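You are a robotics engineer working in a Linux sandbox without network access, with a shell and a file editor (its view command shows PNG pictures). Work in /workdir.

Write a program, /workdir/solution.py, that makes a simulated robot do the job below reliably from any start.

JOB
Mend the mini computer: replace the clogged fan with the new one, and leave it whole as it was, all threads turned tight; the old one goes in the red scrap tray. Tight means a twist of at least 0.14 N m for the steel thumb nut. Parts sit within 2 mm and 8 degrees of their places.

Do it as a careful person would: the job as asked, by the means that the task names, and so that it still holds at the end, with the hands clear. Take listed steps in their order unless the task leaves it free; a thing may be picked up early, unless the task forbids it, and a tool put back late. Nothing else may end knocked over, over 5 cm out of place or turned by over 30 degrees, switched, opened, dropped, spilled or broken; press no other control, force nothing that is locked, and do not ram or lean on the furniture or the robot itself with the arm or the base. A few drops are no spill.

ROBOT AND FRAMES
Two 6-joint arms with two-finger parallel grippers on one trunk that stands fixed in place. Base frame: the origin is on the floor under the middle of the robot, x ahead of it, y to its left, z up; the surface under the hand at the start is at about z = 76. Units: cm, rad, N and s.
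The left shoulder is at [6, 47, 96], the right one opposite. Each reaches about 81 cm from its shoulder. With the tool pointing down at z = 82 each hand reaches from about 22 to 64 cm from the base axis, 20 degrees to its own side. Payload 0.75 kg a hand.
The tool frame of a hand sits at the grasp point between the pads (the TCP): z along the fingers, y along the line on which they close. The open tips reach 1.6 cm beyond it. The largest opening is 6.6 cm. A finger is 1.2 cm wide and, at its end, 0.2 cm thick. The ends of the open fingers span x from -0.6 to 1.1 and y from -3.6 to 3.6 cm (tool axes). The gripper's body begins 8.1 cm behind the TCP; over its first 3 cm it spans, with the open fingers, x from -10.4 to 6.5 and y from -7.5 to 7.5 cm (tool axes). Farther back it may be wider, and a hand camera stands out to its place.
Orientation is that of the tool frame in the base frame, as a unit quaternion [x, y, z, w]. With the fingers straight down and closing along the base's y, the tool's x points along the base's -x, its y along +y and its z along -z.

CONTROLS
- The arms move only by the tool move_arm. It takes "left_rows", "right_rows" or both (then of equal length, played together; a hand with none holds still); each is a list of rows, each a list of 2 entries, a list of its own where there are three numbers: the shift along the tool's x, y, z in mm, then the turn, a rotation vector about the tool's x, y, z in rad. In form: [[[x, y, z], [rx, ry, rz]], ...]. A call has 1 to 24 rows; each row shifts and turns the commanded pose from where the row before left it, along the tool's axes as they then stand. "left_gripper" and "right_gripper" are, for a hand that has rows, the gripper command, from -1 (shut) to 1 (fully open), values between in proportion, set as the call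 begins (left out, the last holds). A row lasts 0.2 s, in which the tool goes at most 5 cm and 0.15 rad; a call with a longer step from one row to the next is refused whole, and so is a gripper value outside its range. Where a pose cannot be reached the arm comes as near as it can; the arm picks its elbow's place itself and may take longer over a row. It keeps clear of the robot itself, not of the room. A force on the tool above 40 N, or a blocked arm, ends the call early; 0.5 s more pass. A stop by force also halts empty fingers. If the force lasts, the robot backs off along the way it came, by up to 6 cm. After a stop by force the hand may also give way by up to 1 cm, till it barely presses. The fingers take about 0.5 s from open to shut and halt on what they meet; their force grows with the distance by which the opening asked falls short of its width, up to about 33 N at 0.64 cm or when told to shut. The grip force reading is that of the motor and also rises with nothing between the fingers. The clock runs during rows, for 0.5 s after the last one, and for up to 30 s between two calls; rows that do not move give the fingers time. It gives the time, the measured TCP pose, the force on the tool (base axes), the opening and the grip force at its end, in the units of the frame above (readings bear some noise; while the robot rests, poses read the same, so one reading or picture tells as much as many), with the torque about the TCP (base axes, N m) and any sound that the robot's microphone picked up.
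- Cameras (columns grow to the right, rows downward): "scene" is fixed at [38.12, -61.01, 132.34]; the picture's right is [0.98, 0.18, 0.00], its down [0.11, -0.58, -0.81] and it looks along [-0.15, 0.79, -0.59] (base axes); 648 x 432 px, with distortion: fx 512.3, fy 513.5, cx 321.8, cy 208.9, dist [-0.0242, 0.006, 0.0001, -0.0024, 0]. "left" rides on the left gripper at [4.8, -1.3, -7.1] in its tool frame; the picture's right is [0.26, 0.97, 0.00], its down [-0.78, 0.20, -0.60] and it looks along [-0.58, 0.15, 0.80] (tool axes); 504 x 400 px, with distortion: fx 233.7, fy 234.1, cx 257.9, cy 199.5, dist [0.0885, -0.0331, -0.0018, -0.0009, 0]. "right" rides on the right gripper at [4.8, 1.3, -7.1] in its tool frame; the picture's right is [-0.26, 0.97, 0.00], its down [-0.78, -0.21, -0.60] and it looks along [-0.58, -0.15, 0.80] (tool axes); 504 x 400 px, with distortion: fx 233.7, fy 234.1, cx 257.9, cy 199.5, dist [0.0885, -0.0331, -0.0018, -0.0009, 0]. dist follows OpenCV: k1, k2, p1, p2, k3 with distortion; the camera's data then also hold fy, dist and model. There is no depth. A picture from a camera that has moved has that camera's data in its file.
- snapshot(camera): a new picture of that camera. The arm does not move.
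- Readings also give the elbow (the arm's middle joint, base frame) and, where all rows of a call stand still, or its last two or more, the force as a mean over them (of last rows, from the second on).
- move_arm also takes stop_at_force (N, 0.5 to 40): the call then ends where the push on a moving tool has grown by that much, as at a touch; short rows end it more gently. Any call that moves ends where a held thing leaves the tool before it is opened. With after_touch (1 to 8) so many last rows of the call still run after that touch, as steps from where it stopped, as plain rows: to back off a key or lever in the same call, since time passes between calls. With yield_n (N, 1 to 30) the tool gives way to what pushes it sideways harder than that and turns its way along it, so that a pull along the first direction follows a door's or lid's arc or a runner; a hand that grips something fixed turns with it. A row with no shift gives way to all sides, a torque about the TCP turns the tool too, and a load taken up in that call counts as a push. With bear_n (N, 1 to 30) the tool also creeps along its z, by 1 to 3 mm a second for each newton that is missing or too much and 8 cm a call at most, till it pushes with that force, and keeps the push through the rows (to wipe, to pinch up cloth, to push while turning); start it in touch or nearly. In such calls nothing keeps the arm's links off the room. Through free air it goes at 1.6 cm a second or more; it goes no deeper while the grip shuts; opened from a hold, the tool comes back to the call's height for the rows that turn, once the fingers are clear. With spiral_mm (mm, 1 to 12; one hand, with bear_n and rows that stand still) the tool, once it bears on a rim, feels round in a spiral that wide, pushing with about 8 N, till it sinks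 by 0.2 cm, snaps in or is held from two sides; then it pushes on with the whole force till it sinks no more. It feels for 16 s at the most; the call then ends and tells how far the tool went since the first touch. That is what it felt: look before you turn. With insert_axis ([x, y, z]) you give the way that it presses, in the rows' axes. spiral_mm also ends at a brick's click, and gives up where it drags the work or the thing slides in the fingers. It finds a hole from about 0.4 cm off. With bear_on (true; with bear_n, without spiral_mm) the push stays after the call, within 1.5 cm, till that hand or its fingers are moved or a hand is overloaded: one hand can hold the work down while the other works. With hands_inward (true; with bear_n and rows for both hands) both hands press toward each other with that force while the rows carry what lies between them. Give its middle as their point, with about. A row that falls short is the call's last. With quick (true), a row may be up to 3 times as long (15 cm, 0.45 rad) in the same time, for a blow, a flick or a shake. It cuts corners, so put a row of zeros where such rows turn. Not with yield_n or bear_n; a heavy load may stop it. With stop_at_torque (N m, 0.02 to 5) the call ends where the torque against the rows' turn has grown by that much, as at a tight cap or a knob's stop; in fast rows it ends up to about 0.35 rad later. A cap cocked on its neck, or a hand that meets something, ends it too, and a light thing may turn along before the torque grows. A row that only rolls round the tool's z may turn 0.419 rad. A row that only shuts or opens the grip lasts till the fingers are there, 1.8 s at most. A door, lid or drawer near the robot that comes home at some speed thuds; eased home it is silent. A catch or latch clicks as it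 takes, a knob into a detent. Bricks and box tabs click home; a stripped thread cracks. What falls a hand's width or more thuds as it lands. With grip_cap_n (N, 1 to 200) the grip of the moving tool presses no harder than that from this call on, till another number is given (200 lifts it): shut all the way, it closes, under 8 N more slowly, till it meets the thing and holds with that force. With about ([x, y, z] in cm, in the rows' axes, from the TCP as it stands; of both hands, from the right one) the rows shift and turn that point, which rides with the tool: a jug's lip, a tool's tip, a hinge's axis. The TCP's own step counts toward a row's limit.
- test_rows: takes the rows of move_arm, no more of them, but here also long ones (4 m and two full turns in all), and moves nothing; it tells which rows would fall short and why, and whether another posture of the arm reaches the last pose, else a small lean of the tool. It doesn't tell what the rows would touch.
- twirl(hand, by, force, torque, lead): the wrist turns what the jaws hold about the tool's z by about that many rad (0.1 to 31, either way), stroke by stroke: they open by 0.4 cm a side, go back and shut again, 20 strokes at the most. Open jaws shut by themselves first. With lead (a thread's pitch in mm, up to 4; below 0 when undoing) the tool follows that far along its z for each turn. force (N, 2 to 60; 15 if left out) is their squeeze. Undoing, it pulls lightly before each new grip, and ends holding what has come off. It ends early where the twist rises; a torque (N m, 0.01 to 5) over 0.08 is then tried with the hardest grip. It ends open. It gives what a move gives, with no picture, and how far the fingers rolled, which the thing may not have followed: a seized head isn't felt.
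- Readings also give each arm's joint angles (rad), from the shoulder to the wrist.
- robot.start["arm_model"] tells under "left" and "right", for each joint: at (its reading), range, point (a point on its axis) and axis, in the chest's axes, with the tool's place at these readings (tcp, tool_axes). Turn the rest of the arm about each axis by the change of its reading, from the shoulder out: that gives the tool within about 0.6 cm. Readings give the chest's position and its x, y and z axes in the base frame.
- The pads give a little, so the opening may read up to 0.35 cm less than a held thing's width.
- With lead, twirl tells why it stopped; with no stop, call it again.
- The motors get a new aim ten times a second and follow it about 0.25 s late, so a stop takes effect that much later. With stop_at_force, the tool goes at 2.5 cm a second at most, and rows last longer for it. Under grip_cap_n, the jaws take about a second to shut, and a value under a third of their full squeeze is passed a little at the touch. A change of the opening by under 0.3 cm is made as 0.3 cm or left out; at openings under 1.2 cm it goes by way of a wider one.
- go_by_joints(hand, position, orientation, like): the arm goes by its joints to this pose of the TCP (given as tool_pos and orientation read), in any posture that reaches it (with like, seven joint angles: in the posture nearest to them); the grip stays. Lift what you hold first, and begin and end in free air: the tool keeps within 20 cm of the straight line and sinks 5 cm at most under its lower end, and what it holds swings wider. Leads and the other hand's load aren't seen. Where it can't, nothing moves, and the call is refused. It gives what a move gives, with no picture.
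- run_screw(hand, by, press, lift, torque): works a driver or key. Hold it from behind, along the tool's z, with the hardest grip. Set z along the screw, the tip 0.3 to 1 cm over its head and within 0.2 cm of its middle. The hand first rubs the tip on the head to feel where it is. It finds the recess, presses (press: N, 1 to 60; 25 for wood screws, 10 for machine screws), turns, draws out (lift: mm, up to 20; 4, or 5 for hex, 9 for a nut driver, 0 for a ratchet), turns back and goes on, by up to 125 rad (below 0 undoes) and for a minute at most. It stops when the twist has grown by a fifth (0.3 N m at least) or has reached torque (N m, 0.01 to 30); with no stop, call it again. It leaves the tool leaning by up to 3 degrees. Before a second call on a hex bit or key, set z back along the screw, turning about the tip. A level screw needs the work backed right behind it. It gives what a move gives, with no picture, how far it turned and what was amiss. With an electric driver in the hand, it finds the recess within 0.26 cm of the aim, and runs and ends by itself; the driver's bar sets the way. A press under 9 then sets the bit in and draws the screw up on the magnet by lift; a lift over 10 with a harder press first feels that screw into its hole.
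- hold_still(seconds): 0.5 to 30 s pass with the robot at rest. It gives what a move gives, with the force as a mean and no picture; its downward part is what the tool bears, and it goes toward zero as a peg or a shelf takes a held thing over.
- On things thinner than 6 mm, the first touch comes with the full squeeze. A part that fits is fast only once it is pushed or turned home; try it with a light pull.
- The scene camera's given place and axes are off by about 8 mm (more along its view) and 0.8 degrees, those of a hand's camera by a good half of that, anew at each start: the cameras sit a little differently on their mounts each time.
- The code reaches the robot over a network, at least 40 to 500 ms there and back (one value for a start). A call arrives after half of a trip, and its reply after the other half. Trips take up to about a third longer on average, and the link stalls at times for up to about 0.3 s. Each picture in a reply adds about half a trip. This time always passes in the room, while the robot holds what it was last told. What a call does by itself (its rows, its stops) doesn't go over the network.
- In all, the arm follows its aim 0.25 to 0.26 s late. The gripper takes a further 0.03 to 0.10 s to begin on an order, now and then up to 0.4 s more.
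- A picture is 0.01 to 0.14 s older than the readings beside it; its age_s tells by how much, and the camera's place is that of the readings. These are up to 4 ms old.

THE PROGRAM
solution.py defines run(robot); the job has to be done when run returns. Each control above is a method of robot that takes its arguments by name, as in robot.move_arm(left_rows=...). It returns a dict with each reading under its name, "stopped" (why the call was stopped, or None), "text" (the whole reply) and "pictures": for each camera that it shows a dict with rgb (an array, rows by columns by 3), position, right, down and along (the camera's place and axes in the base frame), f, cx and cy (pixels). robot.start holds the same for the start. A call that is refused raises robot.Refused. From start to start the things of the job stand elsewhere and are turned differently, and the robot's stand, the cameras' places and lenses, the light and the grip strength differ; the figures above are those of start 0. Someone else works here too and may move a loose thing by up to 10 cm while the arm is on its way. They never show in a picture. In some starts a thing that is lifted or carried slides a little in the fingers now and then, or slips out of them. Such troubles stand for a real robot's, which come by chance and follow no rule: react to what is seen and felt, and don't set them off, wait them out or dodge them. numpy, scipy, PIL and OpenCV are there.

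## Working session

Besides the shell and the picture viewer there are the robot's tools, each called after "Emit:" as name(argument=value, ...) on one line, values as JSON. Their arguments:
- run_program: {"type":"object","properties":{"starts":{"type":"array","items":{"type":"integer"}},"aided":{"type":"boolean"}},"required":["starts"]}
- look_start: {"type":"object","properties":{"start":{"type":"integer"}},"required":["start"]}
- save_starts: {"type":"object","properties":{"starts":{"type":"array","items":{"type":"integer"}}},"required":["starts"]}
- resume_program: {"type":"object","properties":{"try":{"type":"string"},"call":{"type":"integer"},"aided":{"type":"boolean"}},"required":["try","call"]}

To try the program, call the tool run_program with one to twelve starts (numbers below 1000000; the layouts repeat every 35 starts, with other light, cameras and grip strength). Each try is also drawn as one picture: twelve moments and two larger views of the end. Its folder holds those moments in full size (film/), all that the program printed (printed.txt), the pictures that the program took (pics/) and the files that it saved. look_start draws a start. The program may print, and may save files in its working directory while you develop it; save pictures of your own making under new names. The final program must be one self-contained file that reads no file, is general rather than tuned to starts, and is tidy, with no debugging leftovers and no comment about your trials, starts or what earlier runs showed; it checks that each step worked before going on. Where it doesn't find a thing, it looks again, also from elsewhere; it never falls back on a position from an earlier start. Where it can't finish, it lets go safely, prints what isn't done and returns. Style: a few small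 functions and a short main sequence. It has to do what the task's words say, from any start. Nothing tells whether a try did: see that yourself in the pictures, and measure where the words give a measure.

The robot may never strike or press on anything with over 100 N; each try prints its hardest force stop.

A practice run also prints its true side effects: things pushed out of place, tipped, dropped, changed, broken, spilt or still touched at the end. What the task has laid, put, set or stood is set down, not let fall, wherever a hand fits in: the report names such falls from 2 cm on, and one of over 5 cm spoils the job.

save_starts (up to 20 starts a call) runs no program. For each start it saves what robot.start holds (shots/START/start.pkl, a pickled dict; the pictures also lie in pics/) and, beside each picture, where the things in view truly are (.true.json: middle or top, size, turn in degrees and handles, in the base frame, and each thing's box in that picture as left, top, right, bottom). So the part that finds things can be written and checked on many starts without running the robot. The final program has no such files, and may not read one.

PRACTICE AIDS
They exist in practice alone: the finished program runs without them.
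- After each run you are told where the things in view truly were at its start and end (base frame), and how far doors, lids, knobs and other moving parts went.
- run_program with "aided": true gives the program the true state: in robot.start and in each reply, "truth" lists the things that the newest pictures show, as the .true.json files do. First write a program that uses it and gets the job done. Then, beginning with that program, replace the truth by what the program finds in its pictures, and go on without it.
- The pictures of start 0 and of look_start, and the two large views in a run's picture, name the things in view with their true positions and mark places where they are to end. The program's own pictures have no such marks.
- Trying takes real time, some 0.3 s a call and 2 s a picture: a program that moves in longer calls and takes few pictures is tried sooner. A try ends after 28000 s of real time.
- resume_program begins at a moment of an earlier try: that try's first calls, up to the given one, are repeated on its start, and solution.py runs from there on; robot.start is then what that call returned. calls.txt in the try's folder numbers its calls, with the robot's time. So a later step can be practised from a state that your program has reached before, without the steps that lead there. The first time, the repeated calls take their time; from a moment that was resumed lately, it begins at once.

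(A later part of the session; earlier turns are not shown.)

```bash
cd /workdir/dev; cat src/h_job.py
```

```text
# ---------------------------------------------------------------- the job

THREAD_TURN, THREAD_DEPTH = 38, .5
TIGHT = .14
CROSSWISE = 1.25


def look_round(bench):
    """Find the things and the free parts of the top, and get to know both hands."""
    bench.top.survey(bench.scene(), 200, [])
    for thing in bench.others():
        thing.lay(None)
    for thing in (bench.tray, bench.case, bench.new_fan):
        if not bench.spot(thing):
            raise Trouble(f"the {thing.name} is not to be seen")
    for hand in sorted(bench.hands, key=lambda hand: hand is bench.nearest_hand(bench.case)):
        thing = bench.case if hand is bench.nearest_hand(bench.case) else min(
            (bench.case, bench.tray), key=lambda thing: norm(thing.place[:2] - hand.shoulder))
        for _ in bench.overlook(bench.use(hand), thing.place, 11):
            if hand.mount_score < .8:
                hand.calibrate()
            hand.grip(6.6)
            if hand.mount_score and bench.search(hand, thing):
                bench.top.survey(hand.view(), 30, bench.others())
        if not hand.mount_score:
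            raise Trouble(f"the {hand.side} camera does not see its fingers")
        for x in (42, 28):
            bench.travel(hand, on_table((x, 26 * hand.sign, 0), 18) @ grasp(0, 0))
            bench.top.survey(hand.view(), 42, bench.others())
    bench.home = bench.stand = bench.case.place
    bench.top.clear(bench.case, 2)


def places_near(bench, middle):
    """Places round a given one where the case has room, and how far from it they are."""
    shifts = np.array(list(itertools.product(range(-16, 17), range(-16, 17), np.arange(-10, 11) * .15)))
    room = bench.room(bench.case, middle + shifts)
    return middle + shifts[room > 0], (norm(shifts * [1, 1, 9], axis=1) - np.minimum(room, 2))[room > 0]


def shift_case(bench, places, costs):
    """Set the case at the cheapest of these places; tells whether a hand was fit to."""
    case = bench.case
    hand, hold = bench.choose(case, lambda hand, hold: bench.best_place(hand, case, hold, places, costs)[0])
    if hand:
        place = bench.best_place(hand, case, hold, places, costs)[1]
        bench.take(hand, case, hold)
        bench.set_down(hand, place)
        bench.stand = case.place
    return hand is not None


def suits(bench, hand, places, spare):
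    """Where a hand reaches both studs from straight above, and the other hand one of them aslant."""
    studs = [places[:, :2] + end * STUD * np.c_[np.cos(places[:, 2]), np.sin(places[:, 2])] for end in (1, -1)]
    return ((norm(studs - hand.shoulder, axis=2).max(0) < 58.5 - spare)
            & (norm(studs - hand.partner.shoulder, axis=2).min(0) < 72 - spare))


def has_crept(bench):
    """Whether the case, which turns a little with its nuts, has left its stand and come close to something."""
    case = bench.case
    return abs(wrap(case.place[2] - bench.stand[2])) > .2 and bench.room(case, case.place[None])[0] < .3


def bring_case_near(bench):
    """Move the case if it has crept or the working hand does not reach it well. That is the hand with more room to put things aside."""
    parking, _ = bench.free_places(bench.lid, lambda places: 0)
    hands = sorted(bench.hands, key=lambda hand: -(norm(parking[:, :2] - hand.shoulder, axis=1) < 56).sum())
    for hand in [bench.worker] if bench.worker else hands:
        places, costs = places_near(bench, bench.stand)
        fit, near = suits(bench, hand, places, 2.5), suits(bench, hand, bench.case.place[None], 0)[0]
        if near and not has_crept(bench) or shift_case(bench, places[fit], costs[fit]) or near:
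            bench.worker = hand
            return hand
    raise Trouble("the case cannot be brought within reach")


def nut_height(nut):
    return THREAD_DEPTH * np.clip(nut.undone / THREAD_TURN, 0, 1)


def over_stud(bench, nut, height, along=.15):
    """The tool's pose, in the case's frame, round a nut that is this high above the lid, with the lid in the camera's view."""
    for turn in (.4, 0, .8, -.4, 1.2):
        pose = raised(frame(nut.seat), height) @ grasp(.35, (nut.seat[0] < 0) * PI + bench.worker.sign * turn, along=along)
        if bench.worker.solve(bench.case.pose @ pose, roll=2.7) is not None:
            return pose
    raise Trouble("a nut is out of reach")


def pinch_nut(hand, nut):
    hand.grip(0)
    if not 1.7 < hand.opening < 2.3:
        nut.lay(place_of(hand.pose), LID_TOP, fallen=True)
        raise Trouble("the fingers missed the nut")


def come_to_nut(bench, nut):
    hand = bench.use(bring_case_near(bench))
    pose = over_stud(bench, nut, nut_height(nut))
    hand.grip(3.6)
    bench.approach(hand, bench.case, pose, 1.7)
    hand.settle(bench.case.pose @ pose, .2, .5)
    pinch_nut(hand, nut)


def regrip(bench, nut, turn):
    """Let go of the nut, centre the hand on it anew and take it again, ready for a turn."""
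    hand, case, height = bench.worker, bench.case, nut_height(nut)
    hand.press(0)
    if has_crept(bench):
        hand.grip(3.3)
        come_to_nut(bench, nut)
    pose = over_stud(bench, nut, height)
    hand.grip(3.3)
    hand.roll(hand.roll_for(case.pose @ pose))
    with case.seen_as(np.vstack([SHUT_CASE, moved(NUT, raised(frame(nut.seat), height))])):
        bench.align(hand, case, pose, .17)
    hand.wind_up(turn)
    pinch_nut(hand, nut)


def turn_nut(bench, nut, by, press, twist, step=.41):
    """Turn a nut, bearing on it so that the case stays put. Tells whether that was ended by a twist of so many N m."""
    hand = bench.worker
    regrip(bench, nut, by)
    hand.press(press)
    start = hand.angles[5]
    try:
        return hand.roll(by, step, stop_at_torque=twist)
    finally:
        nut.undone += hand.spin * (hand.angles[5] - start)


def take_off_nut(bench, nut):
    if nut.place is not None:
        return
    come_to_nut(bench, nut)
    binds = 0
    for _ in range(14):
        if turn_nut(bench, nut, STROKE, min(7 + binds, 13), min(.05 + .01 * binds, .1)):
            binds += 1
            turn_nut(bench, nut, .4, 15, .4, .1)
        if nut.undone > THREAD_TURN + 3:
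            regrip(bench, nut, 0)
            if lift_from_case(bench, nut, THREAD_DEPTH, 1):
                return bench.put_aside(bench.worker)
    raise Trouble("a nut does not come off")


def lift_from_case(bench, part, height, rise):
    """Grip a part at a height over its seat and lift it; if the case comes along, set it down again."""
    hand, low, seat = bench.worker, bench.worker.pose, raised(frame(part.seat), height)
    bench.close_on(hand, part, bench.case.pose @ seat)
    hand.heard = ""
    for more in np.arange(.3, 3, .4):
        hand.go(raised(low, rise + more), .3, touching=True)
        risen = hand.pose[2, 3] - low[2, 3]
        if risen > rise:
            break
    if "pop" in hand.heard or hand.left_behind(bench.case, seat[:3, 3], risen):
        return True
    hand.go(low, .3, touching=True)
    hand.load = None
    return False


def over_lid(bench, height):
    """The handier of the tool's two poses, in the case's frame, round a lid at this height."""
    return min((raised(hold, height) for hold in bench.lid.grasps), key=lambda pose: bench.effort(bench.worker, bench.case.pose @ pose, bench.case))


def take_off_lid(bench):
    """The held lid hides the case, so it is rolled crosswise to show that the case has stayed down."""
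    if bench.lid.place is not None:
        return
    bench.case.edges = SHUT_CASE
    hand, case, lid = bench.use(bring_case_near(bench)), bench.case, bench.lid
    pose = over_lid(bench, RIM + .15)
    hand.grip(6.6)
    bench.approach(hand, case, pose, 1.3)
    bench.align(hand, case, pose, .1)
    bench.close_on(hand, lid, raised(case.pose, RIM))
    low, turn, case.edges = hand.pose, -CROSSWISE * np.sign(hand.spin * hand.angles[5]), CLOGGED_CASE
    hand.settle(raised(low, 3.3), .3, .4)
    hand.roll(turn)
    with case.seen_as(CASE_ENDS):
        stayed = hand.look(case)
    if not stayed:
        hand.roll(-turn)
        hand.go(raised(low, .3), .3, touching=True)
        bench.release(hand, 4)
        lid.lay(case.place, RIM, fallen=True)
        raise Trouble("the case came up with the lid")
    bench.put_aside(hand)


def plan_pull(bench):
    """Poses in the case's frame for the hand that pulls the fan and for the one that pinches a stud, well apart."""
    case, worker, helper, options = bench.case, bench.worker, bench.worker.partner, []
    pulls = [grasp(SEAT + .35, yaw, tilt) for yaw in (PI / 2, -PI / 2) for tilt in (0, .25, -.25, .5, -.5)]
    pinches = [frame([end * STUD, 0, 3.6], [0, 0, yaw]) @ frame(turn=[0, PI + tilt, 0]) @ frame([-.38, 0, -1.1])
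               for end in (1, -1) for yaw in np.arange(24) * PI / 12 for tilt in (.5, .65, .8, -.7, -.85, -1)]
    pulls, pinches = ([pose for pose in poses if hand.reaches(case.pose @ pose, raised(case.pose @ pose, 6))
                       and bench.clearance(hand, case.pose @ pose, 5, case) > .2] for hand, poses in ((worker, pulls), (helper, pinches)))
    for pull, pinch in itertools.product(pulls, pinches):
        middles, radii = helper.spheres(pinch, .5)
        apart = min((norm(middles[:, None] - others, axis=2) - radii[:, None] - sizes).min()
                    for others, sizes in (worker.spheres(raised(pull, rise), 4.8) for rise in (0, 2, 4, 6)))
        if apart > -.3:
            options.append((min(apart, .8) - norm(pull[:2, 2]) + .5 * min(pinch[2, 0], 0), pull, pinch))
    if not options:
        places, costs = places_near(bench, case.place)
        fit = suits(bench, worker, places, 2.5) & (np.abs(places[:, 2] - case.place[2]) > .4)
        shift_case(bench, places[fit], costs[fit])
        raise Trouble("the hands could not both get at the case where it stood")
    return max(options, key=lambda option: option[0])[1:]


def pull_old_fan(bench):
    """The fan is a push fit, so one hand holds the case down by a stud while the other pulls."""
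    case, worker = bench.case, bring_case_near(bench)
    helper, (pull, pinch) = worker.partner, plan_pull(bench)
    case.edges = CLOGGED_CASE
    bench.use(helper).grip(5)
    bench.approach(helper, case, pinch, 2.2)
    helper.grip(2.4)
    helper.settle(case.pose @ pinch, .2, .5)
    helper.grip(0)
    if helper.opening < .2:
        raise Trouble("the fingers missed the stud")
    helper.press(6)
    worker.grip(4.8)
    bench.approach(worker, case, pull, 3, 3)
    bench.align(worker, case, raised(pull, 1.2), .15)
    bench.align(worker, case, pull, .2)
    case.edges = EMPTY_CASE
    if not lift_from_case(bench, bench.old_fan, 0, 1.7):
        case.edges = CLOGGED_CASE
        raise Trouble("the old fan does not come out")
    worker.go(raised(worker.pose, 3))
    helper.relax()
    helper.grip(1.6)
    helper.go(raised(helper.pose @ frame([0, 0, -2]), .7), .5)
    helper.go(helper.pose @ frame([0, 0, -7]))
    bench.rest(helper)


def scrap_old_fan(bench):
    fan, tray = bench.old_fan, bench.tray

    def into_tray(hand, hold):
        places = tray.place + np.outer(np.arange(24), [0, 0, PI / 12])
        return bench.best_place(hand, fan, hold, places, np.zeros(24), .4)

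    if fan.place is None:
        pull_old_fan(bench)
    for _ in range(5):
        if fan.place is not None and tray.distance(fan.pose[:3, 3]) == 0:
            return
        hand = next((hand for hand in bench.hands if hand.load), None)
        if hand is None:
            hand, hold = bench.choose(fan, lambda hand, hold: into_tray(hand, hold)[0])
            if hand:
                bench.take(hand, fan, hold)
        place = hand and into_tray(hand, inv(hand.in_hand))[1]
        if place is None:
            bench.pass_on(fan, bench.nearest_hand(tray))
            continue
        pose = frame([0, 0, .4], [0, 0, place[2] - tray.place[2]])
        bench.approach(hand, tray, pose @ inv(hand.in_hand), 3)
        bench.set_down(hand, place_of(tray.pose @ pose), .4)
    raise Trouble("the old fan does not get to the tray")


def take_upright(bench, thing, fits=lambda hold: True):
    """Take a thing from straight above with the working hand, passing it nearer first if need be."""
    for _ in range(4):
        hand, hold = bench.choose(thing, lambda hand, hold: 0 if hand is bench.worker and hold[2, 2] < -.999 and fits(hold) else np.inf)
        if hand:
            return bench.take(hand, thing, hold)
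        bench.pass_on(thing, bench.worker)
    raise Trouble(f"the {thing.name} does not get within reach")


def search_pattern(width, count=20):
    """Offsets that spiral out from a point."""
    return [width * np.sqrt(i / count) * np.array([np.cos(2.4 * i), np.sin(2.4 * i), 0]) for i in range(count)]


def snap_in(hand, pose):
    """Press the held thing home, harder and harder. Tells whether it was heard to snap."""
    hand.heard = ""
    with contextlib.suppress(Trouble):
        hand.go(pose, .25, touching=True)
        for force in (12, 18, *range(22, 44, 3)):
            if hand.push < 26 and "snap" not in hand.heard:
                hand.press(force)
    hand.press(0)
    return "snap" in hand.heard


def fit_new_fan(bench):
    hand, case, fan = bench.worker, bench.case, bench.new_fan
    take_upright(bench, fan)
    seats = [frame([0, 0, SEAT], [0, 0, quarter * PI / 2]) for quarter in range(4)]
    seat = min((seat for seat in seats if abs((seat @ inv(hand.in_hand))[0, 1]) > .7),
               key=lambda seat: abs(hand.roll_for(case.pose @ seat @ inv(hand.in_hand)) + hand.spin * hand.angles[5]))
    bench.approach(hand, case, seat @ inv(hand.in_hand), 3.3)
    for offset in search_pattern(.15, 5):
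        hand.check_load()
        pose = frame(offset) @ seat @ inv(hand.in_hand)
        bench.align(hand, case, raised(pose, 1.4), .15)
        bench.align(hand, case, raised(pose, .7), .1)
        if snap_in(hand, case.pose @ pose):
            case.edges = WALLS
            return bench.release(hand, 4.5)
    raise Trouble("the new fan does not snap in")


def put_on_lid(bench):
    """The lid is lined up crosswise and rolled back; then it tries for the studs, a little apart each time."""
    hand, case, lid = bench.use(bring_case_near(bench)), bench.case, bench.lid
    bench.travel(hand, case.pose @ raised(over_lid(bench, RIM), 5))
    if lid.place is None:
        return check_lid(bench)
    case.edges = WALLS
    bench.find(hand, case)
    take_upright(bench, lid, lambda hold: hand.solve(case.pose @ raised(hold, RIM), roll=2.9) is not None)

    def holding(offset, height):
        return raised(frame(offset), height) @ inv(hand.in_hand)

    turn = -CROSSWISE * np.sign(hand.spin * hand.wanted[5] + hand.roll_for(case.pose @ holding((0, 0, 0), RIM)))
    across = frame(turn=[0, 0, -turn])
    with case.seen_as(CASE_ENDS):
        bench.align(hand, case, holding((0, 0, 0), STUD_TOP + 1.2) @ across, .3)
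    for offset in search_pattern(.26):
        hand.check_load()
        with case.seen_as(CASE_ENDS):
            bench.align(hand, case, holding(offset, STUD_TOP + .6) @ across, .08)
        hand.roll(hand.roll_for(case.pose @ holding(offset, STUD_TOP + .6)))
        for depth in (-.1, .4, .9):
            hand.go(case.pose @ holding(offset, STUD_TOP - depth), .25, touching=True)
            ends = apply(hand.check_load(), [[STUD, 0, 0], [-STUD, 0, 0]])[:, 2] - TABLE
            if ends.max() > STUD_TOP - depth + .45:
                break
        else:
            hand.go(raised(hand.pose, RIM - .2 - ends.mean()), .3, touching=True)
            bench.release(hand, 4)
            return check_lid(bench)
        hand.relax()
        hand.settle(raised(hand.pose, STUD_TOP + .6 - ends.min()), .2, .3)
        hand.roll(turn)
    raise Trouble("the lid does not go over the studs")


def check_lid(bench):
    case, lid = bench.case, bench.lid
    lid.lay(case.place, RIM, fallen=True)
    if not bench.worker.look(lid) or np.any(np.abs(lid.lie - [RIM, 0, 0]) > [.6, .1, .1]):
        raise Trouble("the lid does not lie flat on the case")
    lid.lay(None)
    case.edges = SHUT_CASE


def put_on_nut(bench, nut):
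    hand, case = bring_case_near(bench), bench.case
    nut.undone = THREAD_TURN
    take_upright(bench, nut)
    hand.check_load()

    def holding(offset, height):
        pose = frame(offset) @ over_stud(bench, nut, height - LID_TOP, 0)
        return pose @ frame([0, 0, 1.95] - hand.in_hand[:3, 3])

    bench.approach(hand, case, holding((0, 0, 0), STUD_TOP), 1.5)
    for offset in search_pattern(.3):
        hand.check_load()
        bench.align(hand, case, holding(offset, STUD_TOP + .35), .08)
        hand.go(case.pose @ holding(offset, STUD_TOP - .55), .25, touching=True)
        for force, depth in ((6, .4), (9, .27)):
            hand.press(force)
            hand.roll(.25)
            hand.roll(-.25)
            bench.find(hand, case)
            if hand.check_load()[2, 3] < TABLE + STUD_TOP - depth:
                hand.load = None
                return hand.relax()
        hand.relax()
        hand.go(raised(hand.pose, .5), .3)
    raise Trouble("a nut does not go on its stud")


def screw_on_nut(bench, nut):
    """Run the nut down in strokes. Where it binds, turn it slowly under a hard press till the twist is well over tight."""
    hand, binds = bench.worker, 0
    (come_to_nut if nut.place is None else put_on_nut)(bench, nut)
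    for _ in range(16):
        press, step = (13, .2) if nut.undone < 1.3 * STROKE else (8, .41)
        if not turn_nut(bench, nut, -STROKE, press, .05, step):
            continue
        seated = nut.undone < 3
        if turn_nut(bench, nut, -.5, min(15 + 3 * binds, 24), max(1.45 - .1 * binds, 1.1) * TIGHT, .05):
            if seated:
                hand.grip(3.6)
                return hand.settle(raised(hand.pose, 4), .5, 1)
            turn_nut(bench, nut, 2, 13, .1)
        binds += seated
    raise Trouble("a nut does not get tight")


def put_case_back(bench):
    def astray():
        shift = bench.case.place - bench.home
        return norm(shift[:2]) > 4 or abs(wrap(shift[2])) > .43

    if astray():
        bench.survey(bench.use(bench.worker), bench.case)
        shift_case(bench, *places_near(bench, bench.home))
    if astray():
        raise Trouble("the case is not back in its place")


def let_go(bench):
    """After trouble: note what has slipped away, and lift the empty hands clear."""
    for hand in bench.hands:
        if hand.load and abs(hand.opening - hand.load.size[1]) > .6:
            hand.load.lay(place_of(hand.pose @ hand.in_hand), fallen=True)
            hand.load = None
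        if hand.load is None and hand.pose[2, 3] < TABLE + 10:
            hand.relax()
            hand.grip(hand.opening + 1)
            hand.go(raised(hand.pose @ frame([0, 0, -3]), 3), 1)


def fit_posture(picture, nut, tip, yaw):
    """The score, x and y of a nut that is tipped in a given way."""
    place, spread = np.r_[nut.place[:2], yaw], np.array([.3, .3, .2, .03, .03, .12])
    edges = nut_outline(tip, on_table(place, nut.lie[0]), picture.camera)
    places = place + np.array(list(itertools.product(np.arange(-1.2, 1.3, .1), np.arange(-1.2, 1.3, .1), [0])))
    pose = on_table(places[picture.contrast(edges, places, nut.lie[0], .1).argmax()], nut.lie[0])
    score, x, _ = picture.fit(edges, lambda x: inv(picture.camera) @ pose @ frame(*np.split(spread * x, 2)), np.zeros(6), 3)
    return score - .004 * x @ x + .08 * (tip > 1), *apply(pose, (spread * x)[:3])[:2]


def examine_nut(bench, hand, nut):
    """Tell from three sides how a nut is tipped, and whether it is there at all."""
    postures = [(0, 0), (PI, PI), *itertools.product((.8, PI / 2), np.arange(18) * PI / 9)]
    pictures = [hand.view() for _ in bench.overlook(hand, nut.place, 8 + nut.lie[0])]
    for picture, other in itertools.product(pictures, bench.others(nut, bench.case, bench.tray)):
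        picture.hide(other.pose, other.corners() * [.7, .7, 1])
    fits = np.array([[fit_posture(picture, nut, *posture) for picture in pictures] for posture in postures])
    best = fits[..., 0].mean(1).argmax()
    if fits[best, :, 0].mean() > .45:
        nut.tip, nut.place = postures[best][0], np.r_[np.median(fits[best, :, 1:], 0), postures[best][1]]
    return fits[best, :, 0].mean() > .45


def find_nut(bench, hand, nut):
    """Seek a fallen nut at grey spots of the table, where its rims seem to show, and where it was last."""
    last, grey, clues = (nut.place, nut.lie[0]), 0, []
    for _ in bench.overlook(hand, nut.place, 13):
        grey = np.maximum(grey, bench.top.greyness(hand.view(), bench.others(nut)))
        if bench.search(hand, nut):
            clues.append((nut.place, nut.lie[0]))
        nut.lay(*last, fallen=True)
    for rank in (0, 2):
        spot = bench.top.cells.reshape(-1, 3)[grey.argmax()]
        if grey.max() > .05:
            clues.insert(rank, (spot * [1, 1, 0], 0))
        grey *= norm(bench.top.cells - spot, axis=2) > 2.5
    for clue in clues + [(last[0], 0)]:
        nut.lay(*clue, fallen=True)
        if examine_nut(bench, hand, nut):
            return
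    raise Trouble("a nut is not to be found")


def right_nut(bench, nut):
    """Take a tipped nut with the hand aslant, and set it down with the hand tilted the other way. Tells whether a hand was fit to."""
    holds = [grasp(.15 if nut.tip == PI else .45, yaw + turn, share * tilt) for yaw in np.arange(-2, 3) * .6 * (nut.tip == PI)
             for turn, tilt in ((0, .62), (PI, -.8)) for share in (1, .5, 0)]
    hand, hold = bench.choose(nut, lambda hand, hold: norm(nut.place[:2] - hand.shoulder) / 10 - 15 * abs(hold[2, 0]) - 3 * hold[2, 0], holds)
    if hand is None:
        return False
    bench.use(hand).grip(4.2)
    for above in (4, 1.8):
        bench.travel(hand, raised(nut.pose @ hold, above))
        with nut.seen_as(nut_outline(nut.tip, nut.pose, hand.pose @ hand.mount)):
            hand.look(nut)
    hand.settle(nut.pose @ hold, .15, .5)
    bench.close_on(hand, nut, nut.pose)
    way, middle = np.sign(hold[1, 1]), apply(hand.in_hand @ resting(nut.tip), [0, 0, .875])
    turn = min(nut.tip, way * np.arcsin(hold[2, 0]) + .61 + .09 * way)
    nut.tip -= turn
    hand.in_hand = frame(middle, [0, way * turn, 0]) @ frame(turn=turn_of(hand.in_hand))
    hand.in_hand = hand.in_hand @ frame(-apply(resting(nut.tip), [0, 0, .875]))
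    bench.put_aside(hand)
    nut.fallen = True
    return True


def drag_free(bench, thing):
    """Slide a thing into the open, with the fingertips on its top."""
    hand, others = bench.use(bench.nearest_hand(thing)), bench.others(thing)

    def merit(way):
        gaps = [min(other.distance(apply(frame(share * way) @ thing.pose, thing.edges[:, :3])).min() for other in others)
                for share in np.arange(1, 6) / 5]
        return (np.minimum(gaps, 2).sum() + 5 * min(bench.room(thing, (thing.place + way)[None])[0], 1)
                - max(norm((thing.place + way)[:2] - hand.shoulder) - 54, 0))

    way = max((5 * np.array([np.cos(angle), np.sin(angle), 0]) for angle in np.arange(16) * PI / 8), key=merit)
    top = frame(apply(thing.pose, [0, 0, thing.size[2]]))
    poses = [top @ grasp(-.5 * abs(np.sin(tilt)), yaw, tilt) for yaw in np.arange(8) * PI / 4 for tilt in (0, .3, .6)]
    pose = min(poses, key=lambda pose: sum(bench.effort(hand, frame(share * way) @ pose, thing, *others) for share in (0, 1)))
    hand.grip(0)
    bench.travel(hand, raised(pose, 2))
    for goal in (pose, frame(way) @ pose):
        hand.go(raised(goal, -1.2), .3, touching=True)
    hand.settle(raised(hand.pose, 4), .5, 1)
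    thing.lay(thing.place + way, fallen=True)


def lift_free(bench, thing):
    """Take a thing that lies askew by any grasp, level it and put it aside. Tells whether a hand was fit to."""
    hand, hold = bench.choose(thing, lambda hand, hold: .5 * abs(hold[0, 3]), thing.spare_grasps)
    if hand:
        top = apply(thing.pose, thing.corners()[::2])[:, 2].max() - TABLE
        bench.take(hand, thing, hold)
        hand.go(on_table(place_of(hand.pose @ hand.in_hand), top) @ inv(hand.in_hand), .3, touching=True)
        bench.put_aside(hand)
    return hand is not None


def recover(bench, thing):
    """Find a thing that has fallen. Unless it is back on its seat, see that it lies flat on the table, with room for the fingers."""
    hand, struck = bench.use(bench.nearest_hand(thing)), []
    hand.grip(6.6)
    thing.fallen = True
    if thing in bench.nuts:
        find_nut(bench, hand, thing)
    else:
        next(bench.overlook(hand, thing.place, 9))
        bench.find(hand, thing)
        struck = [nut for nut in bench.nuts if nut.place is not None and thing.distance(nut.pose[:3, 3]) < 3]
    for nut in struck:
        nut.fallen = True
    flat = norm(thing.lie[1:]) < .12 and not thing.tip
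    if flat and thing.seat and norm((apply(inv(bench.case.pose), thing.pose[:3, 3]) - thing.seat) * [1, 1, .4]) < .4:
        return thing.lay(None)
    if flat and thing.lie[0] < .8:
        thing.lay(thing.place, .4 * (bench.tray.distance(raised(thing.pose, .5)[:3, 3]) == 0))
        if thing in (bench.case, bench.tray) or not struck and bench.choose(thing, lambda hand, hold: 0)[0]:
            return
    if not (right_nut if thing.tip else lift_free)(bench, thing):
        drag_free(bench, thing)


def tidy_up(bench):
    """Put aside what is still held, and see to what has fallen."""
    let_go(bench)
    for hand in bench.hands:
        if hand.load:
            bench.put_aside(bench.use(hand))
    for _ in range(10):
        astray = [thing for thing in bench.others() if thing.fallen or thing.tip]
        if not astray:
            return
        recover(bench, astray[0])
    raise Trouble(f"the {astray[0].name} does not come to lie right")


def attempt(bench, step, *arguments):
    """Do a step, starting it again after trouble. Tells whether it worked."""
    for tries in range(7):
        try:
            if tries:
                tidy_up(bench)
            step(bench, *arguments)
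            return True
        except Exception as trouble:
            print(f"{step.__name__.replace('_', ' ')}: {trouble}")
    return False


def put_down(bench):
    """Lower what is held till it rests on something, and open."""
    let_go(bench)
    for hand in bench.hands:
        if hand.load:
            goal = hand.pose
            while hand.pose[2, 3] < goal[2, 3] + .7:
                goal = raised(goal, -.5)
                hand.go(goal, .3, touching=True)
            bench.release(hand, 6)


def withdraw(bench):
    for hand in bench.hands:
        bench.rest(hand)


def run(robot):
    bench = Bench(robot)
    first, second = bench.nuts
    steps = [(look_round,), (take_off_nut, first), (take_off_nut, second), (take_off_lid,), (scrap_old_fan,),
             (fit_new_fan,), (put_on_lid,), (screw_on_nut, first), (screw_on_nut, second), (put_case_back,)]
    while steps and attempt(bench, *steps[0]):
        del steps[0]
    if steps:
        print("Not done:", ", ".join(step[0].__name__.replace("_", " ") for step in steps))
        if not attempt(bench, tidy_up):
            attempt(bench, put_down)
    attempt(bench, withdraw)
```

```bash
cd /workdir/dev; cat src/g_bench.py
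```

```text
# ---------------------------------------------------------------- finding and moving things

class Bench:
    """The hands, the things and the ways to find, take and put them. A part that is on the case or in a hand has no place."""

    def __init__(self, robot):
        self.robot, self.top = robot, Top()
        self.hands = [Hand(robot, side) for side in ("left", "right")]
        self.hands[0].partner, self.hands[1].partner = self.hands[::-1]
        tilts = (0, .25, -.25, .5, -.5)
        self.case = Thing("case", SHUT_CASE, (12.2, 5.8, 4.6), PI, 1.2, tilts)
        self.lid = Thing("lid", LID, (12.2, 5.8, .8), PI, seat=[0, 0, RIM])
        self.nuts = [Thing("nut", NUT, (2.1, 2.1, 1.3), 0, along=.15, seat=[end * STUD, 0, LID_TOP]) for end in (1, -1)]
        self.old_fan = Thing("old fan", OLD_FAN, (4, 4, 1), PI / 2, tilts=tilts, seat=[0, 0, SEAT])
        self.new_fan = Thing("new fan", NEW_FAN, (4, 4, 1), PI / 2, tilts=tilts)
        self.tray = Thing("tray", TRAY, (8.5, 10, 2.2), PI)
        self.worker = self.home = self.stand = None

    def others(self, *but):
        things = [self.case, self.lid, *self.nuts, self.old_fan, self.new_fan, self.tray]
        return [thing for thing in things if thing.place is not None and thing not in but]

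    def nearest_hand(self, thing):
        return min(self.hands, key=lambda hand: norm(thing.place[:2] - hand.shoulder))

    def travel(self, hand, goal):
        """Go to a pose: straight if it is all but above or below, else up, across and down."""
        start = hand.pose
        if norm((goal - start)[:2, 3]) > .8 or gap(start, goal)[1] > .2:
            lowest = [[0, 0, 1.6]] if hand.load is None else apply(hand.in_hand, hand.load.corners())
            way = np.linspace(start[:3, 3], goal[:3, 3], 20) * [1, 1, 0] + [0, 0, TABLE]
            near_case = self.case.place is not None and self.case.distance(way).min() < 8
            floor = TABLE + (1 if hand.load is self.case else 6 if near_case else 3.5)
            for pose in (start, goal):
                rise = floor - apply(pose, lowest)[:, 2].min()
                if rise > .2:
                    hand.settle(raised(pose, rise), .4)
        hand.go(goal, 2.5 if gap(hand.pose, goal)[0] > 5 else .7)

    def rest(self, hand):
        goal = on_table((25, 33 * hand.sign, 0), 18) @ grasp(0, 0)
        if gap(hand.pose, goal)[0] > 4:
            self.travel(hand, goal)

    def use(self, hand):
        self.rest(hand.partner)
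        return hand

    def overlook(self, hand, place, height):
        """Take the hand to three views of a place, one after another."""
        way = place[:2] - hand.shoulder
        middle = hand.shoulder + way * min(1, 51 / norm(way))
        for turn in (0, 2.1, -2.1):
            yaw = np.arctan2(way[1], way[0]) + turn
            self.travel(hand, on_table((*middle, yaw), height) @ grasp(0, 0) @ frame([3, 0, 0]))
            yield

    def survey(self, hand, thing):
        """Map the top round a thing anew."""
        for _ in self.overlook(hand, thing.place, 11):
            if self.search(hand, thing):
                self.top.survey(hand.view(), 30, self.others())

    def scene(self):
        for hand in self.hands:
            self.rest(hand)
        return Picture(self.robot.snapshot(camera="scene")["pictures"]["scene"])

    def views(self):
        """Wide pictures of the top, first from the scene camera and then from each hand."""
        yield self.scene()
        for hand, x in itertools.product(self.hands, (31, 42)):
            self.travel(self.use(hand), on_table((x, 9 * hand.sign, 0), 18) @ grasp(0, 0))
            yield hand.view()

    def spot(self, thing):
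        """Search the whole top for a thing, in one view after another till the match is clear. Tells whether there was any."""
        spread, best = np.array([1, 1, 1.5, .03, .03, .1]), .8
        middle = np.array([43, 0, 0 if thing.place is None else thing.place[2]])
        for picture in self.views():
            for other in self.others(thing):
                picture.hide(other.pose, other.corners() * [.9, .9, 1])
            for place in picture.scan(thing.edges, 0, middle, (24, 40, thing.period / 2)):
                pose = inv(picture.camera) @ on_table(place)
                score = (picture.fit(thing.edges, lambda x: pose @ frame(*np.split(spread * x, 2)), np.zeros(6), 3)[0]
                         + picture.contrast(thing.edges, place[None], 0, .2)[0])
                if score > best:
                    best = score
                    thing.lay(place)
            if best > 1.2:
                break
        return best > .8

    def search(self, hand, thing):
        """Look for a thing all round its place; for one that has fallen, on and against the case too."""
        zones, others = [(thing.place, 14, thing.lie[0], 0)], self.others(thing)
        if thing.fallen:
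            zones = [(thing.place, 16, 0, 0)] + [(self.case.place, 7, height, 0) for height in (SEAT, RIM, LID_TOP) if thing is not self.case]
            zones += [(self.case.place, span, height, .5) for span, height in ((9, 1.3), (4, 3.6)) if thing is self.lid]
            others = [other for other in others if other not in (self.case, self.tray)]
        hidden = [(other.pose, other.corners() * (1 if other in self.nuts else [.7, .7, 1])) for other in others]
        hidden += [(self.case.pose @ frame(nut.seat), nut.corners()) for nut in self.nuts if thing in self.nuts and nut.place is None]
        return hand.look(thing, zones, hidden)

    def find(self, hand, thing):
        """See a thing from where the hand is, else from higher up and other sides, else in wide views."""
        if self.search(hand, thing):
            return
        if hand.load is None:
            if any(self.search(hand, thing) for _ in self.overlook(hand, thing.place, 14)):
                return
            if thing not in self.nuts:
                self.spot(thing)
        thing.fallen = True
        raise Trouble(f"the {thing.name} is not where it was")

    def align(self, hand, thing, pose, within=.12):
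        """Bring the tool to a pose given in a thing's frame, looking at the thing after each move."""
        for _ in range(5):
            self.travel(hand, thing.pose @ pose)
            if not hand.look(thing):
                raise Trouble(f"the {thing.name} is out of sight")
            miss = (thing.pose @ pose - hand.pose)[:3, 3]
            if norm(miss * [1, 1, .5]) < within:
                return

    def approach(self, hand, thing, pose, above, higher=4):
        """Come over a thing, find it and stop a little above a pose given in its frame."""
        self.travel(hand, raised(thing.pose @ pose, above + higher))
        self.find(hand, thing)
        self.align(hand, thing, raised(pose, above), .2)

    def clearance(self, hand, pose, opening, *but):
        """The least gap between the hand and the things, or what may lie low on the table."""
        middles, radii = hand.spheres(pose, opening)
        return min([(middles[4:, 2] - radii[4:]).min() - TABLE - 2.4] + [(thing.distance(middles) - radii).min() for thing in self.others(*but)])

    def effort(self, hand, pose, thing, *but):
        """How awkward it is to hold a thing at a pose: tilted, cramped, or with the hand's bulk toward the back of the desk."""
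        clearance = self.clearance(hand, pose, thing.size[1] + 1, thing, *but)
        if clearance < .3 - thing.fallen or not hand.reaches(pose, raised(pose, 6)):
            return np.inf
        return 6 * norm(pose[:2, 2]) + 4 * max(0, 1.5 - clearance) - pose[0, 0]

    def room(self, thing, places):
        """How much more room than it needs a thing has at each place, with the fingers at its sides."""
        half = thing.size[:2] / 2
        spots = [complex(x, y) for x, y in itertools.product(*(np.linspace(-h, h, int(1.4 * h) + 2) for h in half))]
        spots = np.r_[spots, (half[1] + 1) * 1j ** np.arange(4)][:, None] * np.exp(1j * places[:, 2]) + places[:, :2] @ [1, 1j]
        return self.top.room(np.dstack([spots.real, spots.imag]), self.others(thing), thing).min(0) - .8

    def free_places(self, thing, cost):
        """The places where a thing has room, and their costs, which favour the roomy ones."""
        places = np.array(list(itertools.product(range(24, 58), range(-36, 37), np.arange(12) * PI / 6)), float)
        room = self.room(thing, places)
        return places[room > 0], (cost(places) - 3 * np.minimum(room, 2.5))[room > 0]

    def best_place(self, hand, thing, hold, places, costs, height=0.0, receiver=None):
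        """The least cost, and its place, among the places that a hand reaches with a given hold on a thing,
        and from where the receiver, if there is one, can take it."""
        wrist = apply(hold, [0, 0, -20])
        radii = np.abs((places[:, :2] - hand.shoulder) @ [1, 1j] + complex(*wrist[:2]) * np.exp(1j * places[:, 2]))
        order, best = [i for i in np.argsort(costs) if 24 < radii[i] < 57.5], (np.inf, None)
        for i in [order[rank] for rank in np.unique(np.geomspace(1, 9999, 150).astype(int) - 1) if rank < len(order)]:
            if costs[i] - 1 < best[0]:
                pose = on_table(places[i], height)
                cost = costs[i] + self.effort(hand, pose @ hold, thing, *[self.tray] * (height > 0))
                if receiver and cost < best[0]:
                    cost += min(self.effort(receiver, pose @ other, thing) for other in thing.grasps) + 1
                best = min(best, (cost, places[i]), key=lambda option: option[0])
        return best

    def choose(self, thing, cost, holds=None):
        """The hand and the grasp for taking a thing; cost(hand, grasp) tells what comes of each."""
        under = [other for other in self.others(thing) if other.distance(thing.pose[:3, 3]) < .1]
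        in_way = np.vstack([apply(self.case.pose, POSTS)] + [apply(other.pose, other.edges[:, :3]) for other in under])
        options = [(np.inf, None, None)]
        for hand, hold in itertools.product(self.hands, holds or thing.grasps):
            effort = self.effort(hand, thing.pose @ hold, thing, *under)
            if effort < np.inf:
                fingers = [[.4, side * (thing.size[1] / 2 + .8 + .4 * up), 1.2 - up] for side in (-1, 1) for up in (0, 1, 2)]
                cramped = max(0, 1.5 - norm(apply(thing.pose @ hold, fingers)[:, None] - in_way, axis=2).min()) if under else 0
                options.append((effort + 10 * cramped + cost(hand, hold), hand, hold))
        return min(options, key=lambda option: option[0])[1:]

    def close_on(self, hand, thing, pose):
        """Shut the fingers on a thing that is at a pose."""
        hand.grip(0)
        if abs(hand.opening - thing.size[1] + .12) > .35:
            thing.lay(place_of(pose), pose[2, 3] - TABLE, fallen=True)
            raise Trouble(f"the fingers missed the {thing.name}")
        hand.in_hand = inv(hand.pose) @ pose
        hand.in_hand[1, 3] = 0
        if thing.place is not None and not thing.fallen:
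            self.top.clear(thing)
        hand.load = thing
        thing.lay(None)

    def take(self, hand, thing, hold):
        self.use(hand).grip(thing.size[1] + 1.5)
        self.approach(hand, thing, hold, thing.size[2] + .6 - apply(hold, [0, 0, 1.6])[2])
        self.align(hand, thing, hold, .17)
        self.close_on(hand, thing, thing.pose)

    def release(self, hand, rise):
        thing, hand.load = hand.load, None
        hand.relax()
        hand.grip(thing.size[1] + .8)
        hand.settle(raised(hand.pose, rise), .5, 1)

    def set_down(self, hand, place, height=0.0):
        thing = hand.load
        if not thing.tip:
            hand.check_load()
        self.travel(hand, on_table(place, height + .6) @ inv(hand.in_hand))
        hand.go(on_table(place, height - .25) @ inv(hand.in_hand), .3, touching=True)
        thing.lay(place_of(hand.pose @ hand.in_hand), height)
        self.release(hand, thing.size[2] + 2.5)
        if not (thing.tip or hand.look(thing)):
            thing.fallen = True
            raise Trouble(f"the {thing.name} is not where it was put")

    def park(self, hand, cost, receiver=None):
        """Set the held thing down at the free place that costs least, after a look that it is still free."""
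        thing = hand.load
        for _ in range(4):
            _, place = self.best_place(hand, thing, inv(hand.in_hand), *self.free_places(thing, cost), receiver=receiver)
            if place is None:
                self.top.forget_specks()
                continue
            self.travel(hand, on_table(place, 3.6) @ inv(hand.in_hand))
            self.top.survey(hand.view(), 24, self.others())
            if self.room(thing, place[None])[0] > -.4:
                self.top.bare &= norm(self.top.cells[..., :2] - place[:2], axis=2) > .5
                return self.set_down(hand, place)
        raise Trouble(f"there is no room for the {thing.name}")

    def put_aside(self, hand):
        """Park the held thing near the case, in easy reach and away from the front edge. The lid's way is kept apart from the nuts."""
        thing, origin = hand.load, (self.home if hand.load is self.case else self.case.place)[:2]
        nuts = [nut.place[:2] for nut in self.nuts if nut.place is not None]

        def closeness(points, ends):
            return np.maximum(10 - norm(np.linspace(origin, ends, 6).reshape(6, -1, 2) - points, axis=2).min(0), 0)

        def cost(places, parked=thing):
            spots = places[:, :2]
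            far, near_edge = np.maximum([norm(spots - hand.shoulder, axis=1) - 52, 36 - spots[:, 0]], 0)
            plain = norm(spots - origin, axis=1) + 1.5 * far + .6 * near_edge
            if parked is self.lid:
                return plain + 3 * sum(closeness(nut, spots) for nut in nuts)
            if parked not in self.nuts:
                return plain
            if self.lid.place is not None:
                return plain + 3 * closeness(spots, self.lid.place[:2])
            wanted, costs = self.free_places(self.lid, lambda places: cost(places, self.lid))
            return plain + 3 * sum(closeness(spots, wanted[best, :2]) for best in np.argsort(costs)[:1])

        self.park(hand, cost)

    def pass_on(self, thing, receiver):
        """Move a thing to where the receiver takes it more easily; with the receiver itself, if it can."""
        origin = self.case.place if thing.place is None else thing.place

        def cost(places):
            return 2 * np.maximum(norm(places[:, :2] - receiver.shoulder, axis=1) - 54, 0) + .3 * norm(places[:, :2] - origin[:2], axis=1)

        hand = next((hand for hand in self.hands if hand.load is thing), None)
        if hand is None:
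            places, costs = self.free_places(thing, cost)
            hand, hold = self.choose(thing, lambda hand, hold: self.best_place(hand, thing, hold, places, costs)[0] + 30 * (hand is not receiver))
            if hand is None:
                thing.fallen = True
                raise Trouble(f"the {thing.name} lies where no hand gets at it")
            self.take(hand, thing, hold)
        self.park(hand, cost, receiver)
```

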